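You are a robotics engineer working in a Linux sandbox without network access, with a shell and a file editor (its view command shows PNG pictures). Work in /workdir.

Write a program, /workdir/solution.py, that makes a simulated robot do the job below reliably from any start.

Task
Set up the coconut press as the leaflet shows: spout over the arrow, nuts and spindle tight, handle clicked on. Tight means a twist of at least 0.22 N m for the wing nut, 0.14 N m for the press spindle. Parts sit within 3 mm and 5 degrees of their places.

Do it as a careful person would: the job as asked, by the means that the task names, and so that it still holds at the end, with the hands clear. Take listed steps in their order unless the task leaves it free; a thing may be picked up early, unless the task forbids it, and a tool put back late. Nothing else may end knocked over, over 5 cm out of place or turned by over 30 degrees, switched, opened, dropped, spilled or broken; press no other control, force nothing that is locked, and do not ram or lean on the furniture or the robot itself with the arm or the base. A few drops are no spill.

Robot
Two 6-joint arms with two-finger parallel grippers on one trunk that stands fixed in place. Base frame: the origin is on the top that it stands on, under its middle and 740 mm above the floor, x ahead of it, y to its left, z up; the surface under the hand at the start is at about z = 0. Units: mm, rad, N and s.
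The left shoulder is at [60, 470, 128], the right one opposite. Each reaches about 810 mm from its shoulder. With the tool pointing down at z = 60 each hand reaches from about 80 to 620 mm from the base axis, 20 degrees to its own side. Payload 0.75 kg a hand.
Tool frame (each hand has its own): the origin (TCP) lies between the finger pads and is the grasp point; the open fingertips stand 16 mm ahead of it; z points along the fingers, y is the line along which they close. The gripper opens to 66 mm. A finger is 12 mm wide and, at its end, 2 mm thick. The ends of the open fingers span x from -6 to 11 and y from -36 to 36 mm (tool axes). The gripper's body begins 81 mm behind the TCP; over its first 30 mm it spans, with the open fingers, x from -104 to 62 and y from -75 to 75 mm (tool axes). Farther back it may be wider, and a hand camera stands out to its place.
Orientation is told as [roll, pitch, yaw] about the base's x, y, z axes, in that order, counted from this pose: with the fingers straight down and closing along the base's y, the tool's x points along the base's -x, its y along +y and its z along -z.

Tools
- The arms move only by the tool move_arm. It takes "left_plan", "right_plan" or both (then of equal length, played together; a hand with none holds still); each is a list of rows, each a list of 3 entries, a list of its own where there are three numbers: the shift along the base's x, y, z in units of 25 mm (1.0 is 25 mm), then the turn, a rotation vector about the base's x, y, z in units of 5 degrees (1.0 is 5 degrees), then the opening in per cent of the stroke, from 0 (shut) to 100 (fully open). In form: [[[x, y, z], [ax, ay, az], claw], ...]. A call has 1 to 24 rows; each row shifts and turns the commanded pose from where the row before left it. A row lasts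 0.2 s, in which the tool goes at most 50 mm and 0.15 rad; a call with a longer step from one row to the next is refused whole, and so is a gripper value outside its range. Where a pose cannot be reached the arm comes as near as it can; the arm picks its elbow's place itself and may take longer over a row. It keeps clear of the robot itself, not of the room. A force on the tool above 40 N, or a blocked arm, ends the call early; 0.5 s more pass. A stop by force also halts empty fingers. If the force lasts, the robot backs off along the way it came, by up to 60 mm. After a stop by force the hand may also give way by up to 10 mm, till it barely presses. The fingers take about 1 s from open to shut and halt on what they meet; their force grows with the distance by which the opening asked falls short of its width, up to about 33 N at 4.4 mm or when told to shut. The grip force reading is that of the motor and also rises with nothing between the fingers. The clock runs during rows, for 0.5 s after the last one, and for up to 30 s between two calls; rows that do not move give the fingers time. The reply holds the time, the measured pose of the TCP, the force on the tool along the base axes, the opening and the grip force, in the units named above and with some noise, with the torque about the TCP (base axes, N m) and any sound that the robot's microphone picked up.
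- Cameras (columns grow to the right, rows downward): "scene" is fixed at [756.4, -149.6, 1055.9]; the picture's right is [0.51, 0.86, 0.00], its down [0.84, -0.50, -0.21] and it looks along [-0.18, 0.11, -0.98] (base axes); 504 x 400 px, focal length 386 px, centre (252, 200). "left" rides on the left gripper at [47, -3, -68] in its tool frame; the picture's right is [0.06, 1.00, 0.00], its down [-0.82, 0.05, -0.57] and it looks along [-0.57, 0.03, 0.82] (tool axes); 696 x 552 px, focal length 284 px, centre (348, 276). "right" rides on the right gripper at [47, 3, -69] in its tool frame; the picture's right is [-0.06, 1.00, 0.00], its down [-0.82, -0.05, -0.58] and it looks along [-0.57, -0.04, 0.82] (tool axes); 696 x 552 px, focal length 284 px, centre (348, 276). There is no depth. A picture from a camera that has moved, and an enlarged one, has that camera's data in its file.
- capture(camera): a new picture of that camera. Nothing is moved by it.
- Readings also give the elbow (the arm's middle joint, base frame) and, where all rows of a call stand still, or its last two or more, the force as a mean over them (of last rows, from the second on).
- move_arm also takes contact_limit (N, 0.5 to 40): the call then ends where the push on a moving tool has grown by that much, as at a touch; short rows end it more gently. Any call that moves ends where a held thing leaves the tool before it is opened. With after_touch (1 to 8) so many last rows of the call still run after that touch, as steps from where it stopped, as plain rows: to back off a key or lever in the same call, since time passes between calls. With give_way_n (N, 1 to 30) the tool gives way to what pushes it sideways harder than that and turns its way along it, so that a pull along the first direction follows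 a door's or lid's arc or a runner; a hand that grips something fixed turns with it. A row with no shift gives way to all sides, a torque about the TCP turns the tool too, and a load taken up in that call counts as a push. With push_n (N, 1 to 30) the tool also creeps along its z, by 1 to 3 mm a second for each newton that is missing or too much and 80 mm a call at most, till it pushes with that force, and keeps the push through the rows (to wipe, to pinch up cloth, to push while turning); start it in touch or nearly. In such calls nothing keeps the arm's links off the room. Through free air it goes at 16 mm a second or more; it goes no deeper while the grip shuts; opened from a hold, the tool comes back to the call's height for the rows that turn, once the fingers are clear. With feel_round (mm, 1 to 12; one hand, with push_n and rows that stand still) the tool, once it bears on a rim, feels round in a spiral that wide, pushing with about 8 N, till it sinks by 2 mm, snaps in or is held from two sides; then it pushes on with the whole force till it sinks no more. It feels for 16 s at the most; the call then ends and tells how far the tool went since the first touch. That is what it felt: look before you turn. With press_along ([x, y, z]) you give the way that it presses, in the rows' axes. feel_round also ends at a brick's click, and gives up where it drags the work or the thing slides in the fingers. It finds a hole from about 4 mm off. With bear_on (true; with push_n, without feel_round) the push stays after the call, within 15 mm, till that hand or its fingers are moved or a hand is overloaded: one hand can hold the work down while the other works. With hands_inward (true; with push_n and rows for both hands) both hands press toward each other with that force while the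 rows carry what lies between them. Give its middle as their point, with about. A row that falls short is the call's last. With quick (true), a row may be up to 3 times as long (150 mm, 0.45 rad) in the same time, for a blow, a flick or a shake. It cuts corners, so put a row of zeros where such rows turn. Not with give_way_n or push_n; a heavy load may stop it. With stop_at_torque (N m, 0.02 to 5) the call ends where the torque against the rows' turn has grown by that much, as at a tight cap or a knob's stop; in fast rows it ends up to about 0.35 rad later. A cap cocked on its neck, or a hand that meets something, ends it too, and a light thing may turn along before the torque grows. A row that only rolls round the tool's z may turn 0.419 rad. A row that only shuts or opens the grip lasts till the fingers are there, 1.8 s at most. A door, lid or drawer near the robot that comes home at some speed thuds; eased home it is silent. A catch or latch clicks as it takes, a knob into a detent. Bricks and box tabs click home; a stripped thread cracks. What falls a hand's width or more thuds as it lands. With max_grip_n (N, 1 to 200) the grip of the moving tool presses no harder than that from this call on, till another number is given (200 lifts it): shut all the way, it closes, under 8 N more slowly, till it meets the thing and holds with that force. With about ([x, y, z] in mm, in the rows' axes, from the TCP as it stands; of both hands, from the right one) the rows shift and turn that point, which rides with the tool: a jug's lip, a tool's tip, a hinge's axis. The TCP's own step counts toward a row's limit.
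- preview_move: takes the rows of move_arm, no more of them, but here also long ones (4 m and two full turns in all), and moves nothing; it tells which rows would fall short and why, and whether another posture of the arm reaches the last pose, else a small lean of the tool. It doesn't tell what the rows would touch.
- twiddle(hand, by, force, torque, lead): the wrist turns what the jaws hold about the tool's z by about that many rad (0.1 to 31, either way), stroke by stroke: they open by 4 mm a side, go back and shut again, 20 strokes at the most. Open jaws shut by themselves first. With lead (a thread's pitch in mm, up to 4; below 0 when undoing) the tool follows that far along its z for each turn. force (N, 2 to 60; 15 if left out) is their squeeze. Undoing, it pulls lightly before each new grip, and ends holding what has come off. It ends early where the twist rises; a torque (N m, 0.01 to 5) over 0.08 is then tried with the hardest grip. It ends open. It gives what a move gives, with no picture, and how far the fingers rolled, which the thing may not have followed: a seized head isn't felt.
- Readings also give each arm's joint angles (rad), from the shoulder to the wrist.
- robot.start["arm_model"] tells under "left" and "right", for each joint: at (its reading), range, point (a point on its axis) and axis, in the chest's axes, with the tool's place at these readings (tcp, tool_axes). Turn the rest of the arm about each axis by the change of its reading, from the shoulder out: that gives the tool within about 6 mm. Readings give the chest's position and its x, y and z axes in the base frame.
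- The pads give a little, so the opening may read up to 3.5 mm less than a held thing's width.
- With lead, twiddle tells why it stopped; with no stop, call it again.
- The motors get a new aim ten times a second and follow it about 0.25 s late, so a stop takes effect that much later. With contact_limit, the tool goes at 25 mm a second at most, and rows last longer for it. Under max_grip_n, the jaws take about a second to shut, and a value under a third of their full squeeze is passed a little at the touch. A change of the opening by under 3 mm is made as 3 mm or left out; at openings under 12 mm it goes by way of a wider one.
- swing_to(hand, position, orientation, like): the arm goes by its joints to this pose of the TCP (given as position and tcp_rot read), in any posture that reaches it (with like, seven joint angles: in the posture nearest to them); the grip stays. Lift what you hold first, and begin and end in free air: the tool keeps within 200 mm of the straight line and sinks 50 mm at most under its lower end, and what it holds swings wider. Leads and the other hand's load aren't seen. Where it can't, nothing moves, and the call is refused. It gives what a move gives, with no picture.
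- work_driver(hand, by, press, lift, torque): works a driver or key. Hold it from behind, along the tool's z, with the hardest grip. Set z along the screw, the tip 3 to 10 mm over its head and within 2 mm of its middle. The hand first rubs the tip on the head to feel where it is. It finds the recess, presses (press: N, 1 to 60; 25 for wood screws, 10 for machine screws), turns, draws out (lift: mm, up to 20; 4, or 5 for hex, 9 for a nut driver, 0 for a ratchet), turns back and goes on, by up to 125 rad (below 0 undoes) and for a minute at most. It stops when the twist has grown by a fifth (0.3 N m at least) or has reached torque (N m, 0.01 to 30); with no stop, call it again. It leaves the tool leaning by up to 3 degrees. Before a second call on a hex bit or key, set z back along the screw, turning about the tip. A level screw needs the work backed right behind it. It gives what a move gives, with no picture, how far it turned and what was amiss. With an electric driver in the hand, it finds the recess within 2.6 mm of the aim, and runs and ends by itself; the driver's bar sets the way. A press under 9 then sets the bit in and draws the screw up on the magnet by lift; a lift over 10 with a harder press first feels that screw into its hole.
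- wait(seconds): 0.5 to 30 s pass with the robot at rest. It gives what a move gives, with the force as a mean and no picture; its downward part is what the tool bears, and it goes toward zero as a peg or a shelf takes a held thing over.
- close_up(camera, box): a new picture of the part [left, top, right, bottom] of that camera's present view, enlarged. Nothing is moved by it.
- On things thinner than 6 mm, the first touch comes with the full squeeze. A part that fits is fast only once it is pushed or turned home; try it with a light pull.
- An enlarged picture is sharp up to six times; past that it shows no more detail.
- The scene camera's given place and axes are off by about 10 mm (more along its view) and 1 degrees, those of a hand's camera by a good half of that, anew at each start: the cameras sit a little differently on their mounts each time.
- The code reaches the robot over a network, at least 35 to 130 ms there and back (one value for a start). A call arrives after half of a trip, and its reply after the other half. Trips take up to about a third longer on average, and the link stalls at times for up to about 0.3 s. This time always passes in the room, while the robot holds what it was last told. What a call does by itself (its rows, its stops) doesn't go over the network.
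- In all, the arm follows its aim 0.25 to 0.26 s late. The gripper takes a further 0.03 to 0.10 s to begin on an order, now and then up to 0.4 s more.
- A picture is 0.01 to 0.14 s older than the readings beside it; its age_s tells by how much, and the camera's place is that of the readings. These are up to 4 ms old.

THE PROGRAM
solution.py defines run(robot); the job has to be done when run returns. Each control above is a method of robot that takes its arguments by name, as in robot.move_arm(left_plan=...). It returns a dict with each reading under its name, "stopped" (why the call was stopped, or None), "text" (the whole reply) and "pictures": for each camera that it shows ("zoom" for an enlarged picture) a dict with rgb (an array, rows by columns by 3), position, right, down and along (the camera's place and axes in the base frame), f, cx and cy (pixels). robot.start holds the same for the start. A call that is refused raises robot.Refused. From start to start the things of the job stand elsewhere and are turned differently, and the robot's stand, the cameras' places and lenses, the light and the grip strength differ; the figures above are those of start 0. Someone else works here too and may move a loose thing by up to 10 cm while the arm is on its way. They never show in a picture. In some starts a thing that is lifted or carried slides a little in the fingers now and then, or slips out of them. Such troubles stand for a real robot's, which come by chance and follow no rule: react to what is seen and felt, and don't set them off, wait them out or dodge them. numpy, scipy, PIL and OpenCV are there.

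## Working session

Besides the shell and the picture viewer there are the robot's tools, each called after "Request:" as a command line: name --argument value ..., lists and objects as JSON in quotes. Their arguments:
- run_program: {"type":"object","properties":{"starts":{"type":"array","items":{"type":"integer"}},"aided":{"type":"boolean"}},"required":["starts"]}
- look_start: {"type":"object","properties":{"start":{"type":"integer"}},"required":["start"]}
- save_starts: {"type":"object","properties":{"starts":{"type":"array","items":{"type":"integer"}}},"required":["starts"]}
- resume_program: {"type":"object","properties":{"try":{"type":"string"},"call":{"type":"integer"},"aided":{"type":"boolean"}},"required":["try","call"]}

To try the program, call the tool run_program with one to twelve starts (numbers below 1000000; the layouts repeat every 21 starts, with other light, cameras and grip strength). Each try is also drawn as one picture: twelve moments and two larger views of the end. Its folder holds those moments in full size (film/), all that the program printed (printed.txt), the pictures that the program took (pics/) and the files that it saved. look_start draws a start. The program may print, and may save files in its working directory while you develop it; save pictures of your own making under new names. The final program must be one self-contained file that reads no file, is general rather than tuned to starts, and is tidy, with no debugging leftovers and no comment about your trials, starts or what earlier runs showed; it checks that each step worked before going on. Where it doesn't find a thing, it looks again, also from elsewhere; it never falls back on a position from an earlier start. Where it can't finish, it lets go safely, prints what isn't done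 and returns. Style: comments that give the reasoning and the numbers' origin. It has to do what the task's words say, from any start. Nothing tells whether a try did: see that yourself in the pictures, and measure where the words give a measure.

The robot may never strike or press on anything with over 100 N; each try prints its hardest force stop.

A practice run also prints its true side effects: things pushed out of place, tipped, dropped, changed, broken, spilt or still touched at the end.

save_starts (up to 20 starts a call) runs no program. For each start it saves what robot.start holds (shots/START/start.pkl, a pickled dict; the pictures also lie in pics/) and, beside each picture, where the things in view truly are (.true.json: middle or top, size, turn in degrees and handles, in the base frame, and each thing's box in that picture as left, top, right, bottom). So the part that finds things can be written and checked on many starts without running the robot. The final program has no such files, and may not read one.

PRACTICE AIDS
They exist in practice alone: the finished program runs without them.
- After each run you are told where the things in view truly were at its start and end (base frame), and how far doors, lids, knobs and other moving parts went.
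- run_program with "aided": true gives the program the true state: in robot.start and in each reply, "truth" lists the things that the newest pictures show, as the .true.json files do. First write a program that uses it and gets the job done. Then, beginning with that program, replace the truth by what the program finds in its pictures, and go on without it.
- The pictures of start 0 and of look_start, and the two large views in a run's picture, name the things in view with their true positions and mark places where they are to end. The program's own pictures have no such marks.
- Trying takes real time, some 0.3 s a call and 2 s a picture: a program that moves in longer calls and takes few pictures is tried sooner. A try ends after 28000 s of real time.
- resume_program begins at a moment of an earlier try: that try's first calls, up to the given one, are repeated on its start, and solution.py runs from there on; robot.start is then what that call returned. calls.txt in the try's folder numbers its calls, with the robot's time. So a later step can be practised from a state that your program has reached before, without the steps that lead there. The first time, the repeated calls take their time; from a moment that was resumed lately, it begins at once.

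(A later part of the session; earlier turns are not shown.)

```bash
cd /workdir; cut -c1-175 runs/034_start6/printed.txt | grep -v '^ *File\|^    [a-z~ ]*[~^]' | head -60; echo ...; grep -n -B22 -A3 'held thing left' runs/034_start6/printed.txt | cut -c1-175; for s in 4 7 8 9 11 13; do echo "--- $s"; grep -E "Mishap|STOPPED|creep|stroke True|heard|REACH" runs/034_start$s/printed.txt | cut -c1-110; done
```

```text
   [11] left sees base 0.74 n304 moved [3.  2.7 2.3] [ 5.1 25.3 -0.4] err [10.  -4.7 -0. ] yaw -1.8 tilt 0.0/0
   [14] left sees base 0.72 n274 moved [-0.7 -0.2  0.8] [ 2.7 -2.3  1. ] err [ 8.2 -5.7 -0. ] yaw -1.4 tilt 0.0/0
   [19] left sees base 0.74 n307 moved [0.7 0.  0.2] [ 0.4  1.5 -1.2] err [ 8.  -6.2 -0. ] yaw -1.2 tilt 0.0/0
   [27] right sees base 0.75 n293 moved [ 2.2 -0.3 -0.8] [ 7.6 12.   2.2] err [ 7.6 -5.5 -0. ] yaw -1.3 tilt 0.0/0
   [31] right sees base 0.78 n281 moved [-0.5 -0.4 -0.2] [ 0.5 -2.7  2.2] err [ 7.9 -5.3 -0. ] yaw -1.2 tilt 0.0/0
[38] fetch_base
   [69] left sees base 0.67 n397 moved [-0.   0.2  0.1] [ 1.8 -0.7  1. ] err [ 6.3 -5.1  0. ] yaw -0.9 tilt 0.0/0
   base at [368.6  26.9   0. ]  err [ 6.6 -5.1  0. ] yaw -0.8 tilt 0.0/0
arrow 0.0
== 0prep done at call 77, sim 174s real 199s
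[77] take pan right lean 10/0 at [ 611.8 -202.9   10. ]
   [81] right sees pan 0.04 n326 NO moved [-0.5  0.2 -2. ] [-0.1  0.8  0.9] err [50.5 33.1  0. ] yaw 0.1 tilt 0.0/0
Mishap: the pan is not where it was.
[81] recover
[87] find pan
   found [ 563.9 -242.8   10. ]  err [-11.2  -3.2   0. ] yaw -59.2 tilt 0.0/0
[88] take pan right lean 10/0 at [ 563.9 -242.8   10. ]
   gap 2.1 32.9
   [104] r tilt 0.5 yaw 0.6 off 1.0 h 150.1 xy [ 0.4 -1. ] f [ 0.7  0.9 -0.1]
   [107] r tilt 0.2 yaw 0.2 off 1.4 h 12.2 xy [1.4 0.1] f [ 1.5  2.2 -1.6]
   [111] r tilt 1.2 yaw -0.4 off 1.6 h 1.1 xy [ 1.1 -1.6] f [ 0.3 -0.1  7.7]
   [114] r tilt 0.6 yaw 0.1 off 0.9 h 11.2 xy [-0.  1.] f [-3.2 -3.1 -1.3]
   [121] pressed 4 {'feel_round': 3}
   [122] r tilt 0.2 yaw -1.0 off 1.3 h 0.1 xy [-1.3  0.1] f [-2.5 -1.2 -2.5]
   [124] r tilt 0.2 yaw 0.1 off 0.8 h 1.8 xy [-0.4  0.7] f [-2.3 -3.9 -2. ]
   [127] right sees pan 0.80 n268 moved [-0.  -0.2 -0.1] [ 0.3  0.6 -1.8] err [ 13.2 -17.7   0.1] yaw -60.7 tilt 0.1/0
   [127] SEATED pan tilt 0.1 yaw 0.1 off 0.6 h -0.6 xy [-0.4  0.3] TRUE rel [ 7. 12. 31.] yaw 60.0 tilt 0
== 1pan done at call 127, sim 264s real 322s
[127] take basket right lean 20/0 at [ 397.6 -365.8    6.8]
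   [132] right sees basket 0.77 n224 moved [ 7.2 -6.2  0. ] [7.6 7.4 0.6] err [ 1.  -5.8  0.1] yaw 0.0 tilt 13.6/14
   [138] right sees basket 0.76 n170 moved [ 0.3  0.5 -0.3] [-1.7  0.4 -0.3] err [ 1.4 -6.2 -0.4] yaw 0.0 tilt 13.4/13
   gap 2.9 33.0
   [142] r tilt 0.2 yaw 0.0 off 1.6 h 146.4 xy [ 0.4 -1.7] f [ 2.2  3.4 -0.6]
   [145] r tilt 0.4 yaw 0.0 off 0.4 h 11.7 xy [-0.3 -0.4] f [-1.3 -2.3 -1.1]
   [152] r tilt 1.0 yaw 0.0 off 0.3 h 10.3 xy [ 0.7 -0.7] f [ 0.   1.7 -2. ]
   [161] pressed 4 {'feel_round': 3}
   [162] right sees basket 0.85 n163 moved [-1.1  0.4 -0.1] [-0.6 -1.4  0.3] err [ 5.6 -5.  -0.9] yaw 0.0 tilt 1.6/2
   [162] r tilt 1.5 yaw 0.0 off 3.5 h 0.8 xy [-0.8  2.5] f [-0.1  1.7 -1.3]
   [165] r tilt 1.7 yaw 0.0 off 1.3 h 1.6 xy [0.6 0.2] f [ 1.5  2.1 -1.9]
   [168] r tilt 1.5 yaw 0.0 off 0.6 h 2.1 xy [-0.1 -0.5] f [ 0.9  1.8 -2.1]
   [171] right sees basket 0.79 n220 moved [-0.4  1.4  0. ] [-0.4 -0.1 -2.5] err [ 5.7 -4.9 -0.6] yaw 0.0 tilt 0.1/0
   [171] SEATED basket tilt 0.1 yaw 0.0 off 0.4 h -0.6 xy [0.1 0.4] TRUE rel [ 0.  0. 57.] yaw -145.0 tilt 0
== 2basket done at call 171, sim 336s real 427s
[171] take bundle right lean 20/0 at [ 447.1 -182.1   10. ]
   [176] right sees bundle 0.71 n170 moved [-0.2 -0.7 -0. ] [ 1.5 -0.   0.8] err [ 3.2 -7.2 -0.2] yaw 0.0 tilt 0.1/0
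   gap 54.4 6.7
   [187] r tilt 0.7 yaw 0.0 off 4.8 h 149.6 xy [-0.3 -5.1] f [4.2 8.  1.7]
   [190] r tilt 0.3 yaw 0.0 off 1.2 h 75.9 xy [-0.2 -1.2] f [ 0.2  1.4 -1.2]
   [193] r tilt 0.4 yaw 0.0 off 0.7 h 39.2 xy [-0.5  0.8] f [0.4 0.3 0.8]
   [197] r tilt 0.5 yaw 0.0 off 0.4 h 33.3 xy [-0.2 -0.2] f [1.8 2.6 0. ]
   [200] right sees bundle 0.56 n83 moved [ 1.2 -0.5  0. ] [ 1.2  1.7 -3.5] err [ 7.  -5.6 -1. ] yaw 0.0 tilt 0.1/0
   [200] SEATED bundle tilt 0.2 yaw 0.0 off 2.5 h -0.1 xy [-0.7  2.4] TRUE rel [-3.  0. 50.] yaw 13.0 tilt 0
== 3bundle done at call 200, sim 373s real 479s
[200] take plate right lean 30/0 at [ 613.1 -360.8   10. ]
   [205] right sees plate 0.79 n222 moved [ 0.3 -0.3  0. ] [ 1.   0.9 -1.4] err [ 2.  -8.1 -0.6] yaw 0.0 tilt 0.2/0
   gap 20.8 33.2
   [216] right sees pan 0.51 n6 moved [-0. -0. -0.] [ 0.1 -0.   0.1] err [ 12.9 -17.8  -0.7] yaw -59.9 tilt 0.1/0
   [216] r tilt 0.1 yaw 0.0 off 2.8 h 94.4 xy [-0.2 -2.9] f [3.3 8.  1. ]
   [219] r tilt 0.3 yaw 0.0 off 0.3 h 19.2 xy [ 0.2 -0.2] f [2.4 4.  0.9]
   [222] r tilt 0.6 yaw 0.0 off 0.6 h 0.6 xy [-0.1  0.5] f [-0.7  0.7  0.6]
...
123-   [423] stroke False q5 1.56 lean 0 drag 0.11 gap 36.8 f [ 0.2 -0.3 -0.3]
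124-   [426] stroke False q5 1.56 lean 1 drag 0.14 gap 36.8 f [-1.7  1.3  0.6]
125-   [429] stroke False q5 1.56 lean 0 drag 0.11 gap 36.8 f [-1.6  0.5 -0.2]
126-   [431] SEATED wing nut tilt 0.2 yaw 0.0 off 0.1 h 5.1 xy [0.1 0.1] TRUE rel [  1.  72. 167.] yaw 42.0 tilt 0
127-   [433] stroke False q5 1.56 lean 0 drag 0.10 gap 36.8 f [-1.3  0.7  0. ]
128-   [437] stroke False q5 1.56 lean 0 drag 0.09 gap 36.8 f [-2.3  1.6 -0.1]
129-   [442] stroke False q5 1.56 lean 0 drag 0.09 gap 36.8 f [-2.   1.2 -0.5]
130-   [445] stroke False q5 1.56 lean 0 drag 0.10 gap 36.8 f [-1.4  0.2 -0.4]
131-   [447] SEATED wing nut tilt 0.3 yaw 0.0 off 0.1 h 2.6 xy [0.  0.1] TRUE rel [  1.  72. 165.] yaw 40.0 tilt 0
132-   [451] stroke False q5 1.55 lean 1 drag 0.10 gap 36.8 f [ 0.2 -0.1  0. ]
133-   [455] stroke False q5 1.56 lean 1 drag 0.06 gap 36.8 f [-1.4  1.6 -0.9]
134-   [459] stroke False q5 1.56 lean 1 drag 0.06 gap 36.8 f [ 1.4 -2.3 -0.5]
135-   [463] stroke False q5 1.55 lean 1 drag 0.09 gap 36.8 f [-1.4 -0.7  0. ]
136-   [465] SEATED wing nut tilt 0.5 yaw 0.0 off 0.1 h 0.2 xy [ 0.1 -0. ] TRUE rel [  1.  72. 162.] yaw 40.0 tilt 0
137-   [467] STOPPED stopped in row 9 (left hand): the torque grew by the amount asked; the commanded pose is now the measured one
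138-      creep 0.066 twist 0.29 gap 36.6
139-      creep 0.113 twist 0.30 gap 36.6
140-      creep 0.159 twist 0.30 gap 36.4
141-      creep 0.215 twist 0.13 gap 36.0
142-      creep 0.272 twist 0.18 gap 35.7
143-      creep 0.315 twist -0.11 gap 35.2
144-      creep 0.375 twist -0.00 gap 34.4
145:   [476] STOPPED stopped in row 1 (left hand): the held thing left the tool; the commanded pose is now the measured one
146-      creep 0.426 twist -0.01 gap 29.2
147-   [478] stroke False q5 1.56 lean 1 drag 0.08 gap 28.9 f [-1.   0.9 -0.6]
148-Mishap: the fingers missed the wing nut.
--- 4
   [243] STOPPED stopped in row 6 (left hand): it sank and bears again, or is held from two sides; the command
   [347] STOPPED stopped in row 4 (right hand): the torque grew by the amount asked; the commanded pose is now
      creep -0.825 twist 0.40 gap 36.9
   [350] stroke True q5 -0.82 lean 1 drag 0.04 gap 36.9 f [1.  0.6 0. ]
   [445] STOPPED stopped in row 10 (left hand): the torque grew by the amount asked; the commanded pose is now
      creep 0.420 twist 0.45 gap 36.9
   [448] stroke True q5 0.42 lean 0 drag 0.07 gap 36.9 f [-0.3 -1.8  0.1]
   [585] STOPPED stopped in row 3 (left hand): the torque grew by the amount asked; the commanded pose is now 
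      creep -0.278 twist 0.29 gap 31.0
   [588] stroke True q5 -0.27 lean 1 drag 0.09 gap 31.0 f [ 3.7 -4.4  6.4]
   [632] heard: snap
--- 7
   [361] STOPPED stopped in row 4 (right hand): the torque grew by the amount asked; the commanded pose is now
      creep -0.811 twist 0.32 gap 36.8
      creep -0.761 twist 0.41 gap 36.8
   [365] stroke True q5 -0.76 lean 0 drag 0.06 gap 36.8 f [2.  2.6 1.6]
   [462] STOPPED stopped in row 9 (left hand): the torque grew by the amount asked; the commanded pose is now 
      creep 0.210 twist 0.43 gap 36.8
   [465] stroke True q5 0.21 lean 1 drag 0.04 gap 36.8 f [ 0.6 -1.1  2.1]
   [607] STOPPED stopped in row 3 (left hand): the torque grew by the amount asked; the commanded pose is now 
      creep -0.276 twist 0.24 gap 30.9
      creep -0.229 twist 0.23 gap 30.9
      creep -0.182 twist 0.29 gap 30.9
      creep -0.131 twist 0.31 gap 30.9
   [613] stroke True q5 -0.13 lean 1 drag 0.11 gap 30.9 f [ 2.9 -5.2  5.7]
   [659] heard: snap
--- 8
   [384] STOPPED stopped in row 4 (right hand): the torque grew by the amount asked; the commanded pose is now
      creep -0.855 twist 0.30 gap 36.9
      creep -0.805 twist 0.38 gap 36.9
      creep -0.757 twist 0.48 gap 36.9
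   [389] stroke True q5 -0.76 lean 1 drag 0.11 gap 36.9 f [1.7 2.5 2.1]
   [484] STOPPED stopped in row 9 (left hand): the torque grew by the amount asked; the commanded pose is now 
      creep 0.171 twist 0.39 gap 36.9
   [487] stroke True q5 0.17 lean 0 drag 0.11 gap 36.9 f [-0.2  0.   0.6]
   [612] STOPPED stopped in row 3 (left hand): the torque grew by the amount asked; the commanded pose is now 
      creep -0.337 twist 0.24 gap 31.2
      creep -0.292 twist 0.29 gap 31.2
      creep -0.242 twist 0.34 gap 31.2
   [617] stroke True q5 -0.24 lean 0 drag 0.10 gap 31.2 f [ 3.  -5.5  2.8]
   [661] heard: snap
--- 9
   [273] STOPPED stopped in row 6 (left hand): it sank and bears again, or is held from two sides; the command
   [375] STOPPED stopped in row 3 (right hand): the torque grew by the amount asked; the commanded pose is now
      creep -0.988 twist 0.34 gap 36.7
      creep -0.937 twist 0.39 gap 36.7
   [379] stroke True q5 -0.93 lean 1 drag 0.08 gap 36.7 f [3.5 4.5 6.5]
   [471] STOPPED stopped in row 10 (left hand): the torque grew by the amount asked; the commanded pose is now
      creep 0.331 twist 0.38 gap 36.7
   [474] stroke True q5 0.33 lean 0 drag 0.09 gap 36.7 f [0.5 1.2 0. ]
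   [620] STOPPED stopped in row 3 (left hand): the torque grew by the amount asked; the commanded pose is now 
      creep -0.279 twist 0.22 gap 31.0
      creep -0.227 twist 0.25 gap 31.0
      creep -0.174 twist 0.28 gap 31.0
      creep -0.131 twist 0.29 gap 31.0
   [626] stroke True q5 -0.13 lean 1 drag 0.06 gap 31.0 f [-2.6  3.3  0.2]
   [665] heard: snap
--- 11
Mishap: the beam is not where it was.
   [357] STOPPED stopped in row 6 (left hand): it sank and bears again, or is held from two sides; the command
   [395] STOPPED stopped in row 6 (left hand): it sank and bears again, or is held from two sides; the command
   [501] STOPPED stopped in row 4 (right hand): the torque grew by the amount asked; the commanded pose is now
      creep -0.848 twist 0.40 gap 36.9
   [504] stroke True q5 -0.85 lean 0 drag 0.07 gap 36.9 f [3.9 4.9 6.4]
   [612] STOPPED stopped in row 9 (left hand): the torque grew by the amount asked; the commanded pose is now 
      creep 0.082 twist 0.39 gap 36.9
   [615] stroke True q5 0.09 lean 1 drag 0.06 gap 36.9 f [-0.1 -0.7 -0.4]
   [773] STOPPED stopped in row 3 (left hand): the torque grew by the amount asked; the commanded pose is now 
      creep -0.444 twist 0.20 gap 30.9
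      creep -0.401 twist 0.26 gap 30.9
      creep -0.348 twist 0.29 gap 30.9
      creep -0.301 twist 0.27 gap 30.9
      creep -0.249 twist 0.29 gap 30.9
      creep -0.200 twist 0.29 gap 30.9
      creep -0.157 twist 0.38 gap 30.9
   [782] stroke True q5 -0.16 lean 0 drag 0.08 gap 30.9 f [  2.8  -2.9 -10.2]
   [836] heard: snap
--- 13
Mishap: the bundle is not where it was.
   [318] STOPPED stopped in row 6 (left hand): it sank and bears again, or is held from two sides; the command
   [396] STOPPED stopped in row 3 (right hand): the torque grew by the amount asked; the commanded pose is now
      creep -1.424 twist 0.35 gap 36.8
      creep -1.379 twist 0.39 gap 36.8
   [400] stroke True q5 -1.37 lean 1 drag 0.18 gap 36.8 f [-2.3 -5.2 -1.5]
   [497] STOPPED stopped in row 10 (left hand): the torque grew by the amount asked; the commanded pose is now
      creep 0.303 twist 0.44 gap 36.8
   [500] stroke True q5 0.31 lean 0 drag 0.08 gap 36.8 f [ 1.2 -1.1 -1.5]
   [645] STOPPED stopped in row 3 (left hand): the torque grew by the amount asked; the commanded pose is now 
      creep -0.272 twist 0.17 gap 31.0
      creep -0.226 twist 0.23 gap 31.0
      creep -0.174 twist 0.26 gap 31.0
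      creep -0.128 twist 0.30 gap 31.0
   [651] stroke True q5 -0.12 lean 0 drag 0.07 gap 31.0 f [0.  0.6 0.5]
   [694] heard: snap
```

```bash
cd /workdir && ls && ls src dev runs | head -120 && wc -l src/*
```

```text
__pycache__
build.sh
dev
mk.sh
mont.py
pics
runs
shots
solution.py
src
start0
tab.py
tmp
dev:
bench.py
bench_make.py
cal1.pkl
cal1.py
cal2.py
collect.py
fing.pkl
fing.py
g1.py
g2.py
g3.py
geo.py
hook.py
lib0.py
m1.py
m2.py
m3.py
off.py
p1.py
p2.py
p3.py
parts.py
plot.py
r0.py
r1.py
r2.py
r3.py
r4.py
r5.py
r6.py
r7.py
r8.py
s1.py
s2.py
s3.py
t1.py
t2.py
t3.py
t4.py
t5.py
t6.py
vis.py

runs:
002_start1
003_start2
004_start2
005_start0
006_start2
007_start0
008_start0
009_start0
009_start4
010_start2
011_start0
012_start0
012_start2
013_start1
013_start10
013_start11
013_start12
013_start13
013_start3
013_start4
013_start6
013_start8
013_start9
014_start0
015_start0
016_start1
017_start1
018_start1
019_start1
020_start1
021_start1
022_start1
023_start1
024_start1
025_start1
026_start1
027_start1
028_start1
029_start1
030_start1
031_start1
032_start1
033_start0
033_start2
033_start3
033_start5
034_start10
034_start11
034_start13
034_start4
034_start6
034_start7
034_start8
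034_start9

src:
a_geometry.py
b_shapes.py
c_vision.py
d_filter.py
e_arm.py
f_bench.py
g_plan.py
h_job.py
i_press.py
   99 src/a_geometry.py
  300 src/b_shapes.py
  154 src/c_vision.py
  139 src/d_filter.py
  218 src/e_arm.py
  150 src/f_bench.py
  197 src/g_plan.py
  340 src/h_job.py
  287 src/i_press.py
 1884 total
```

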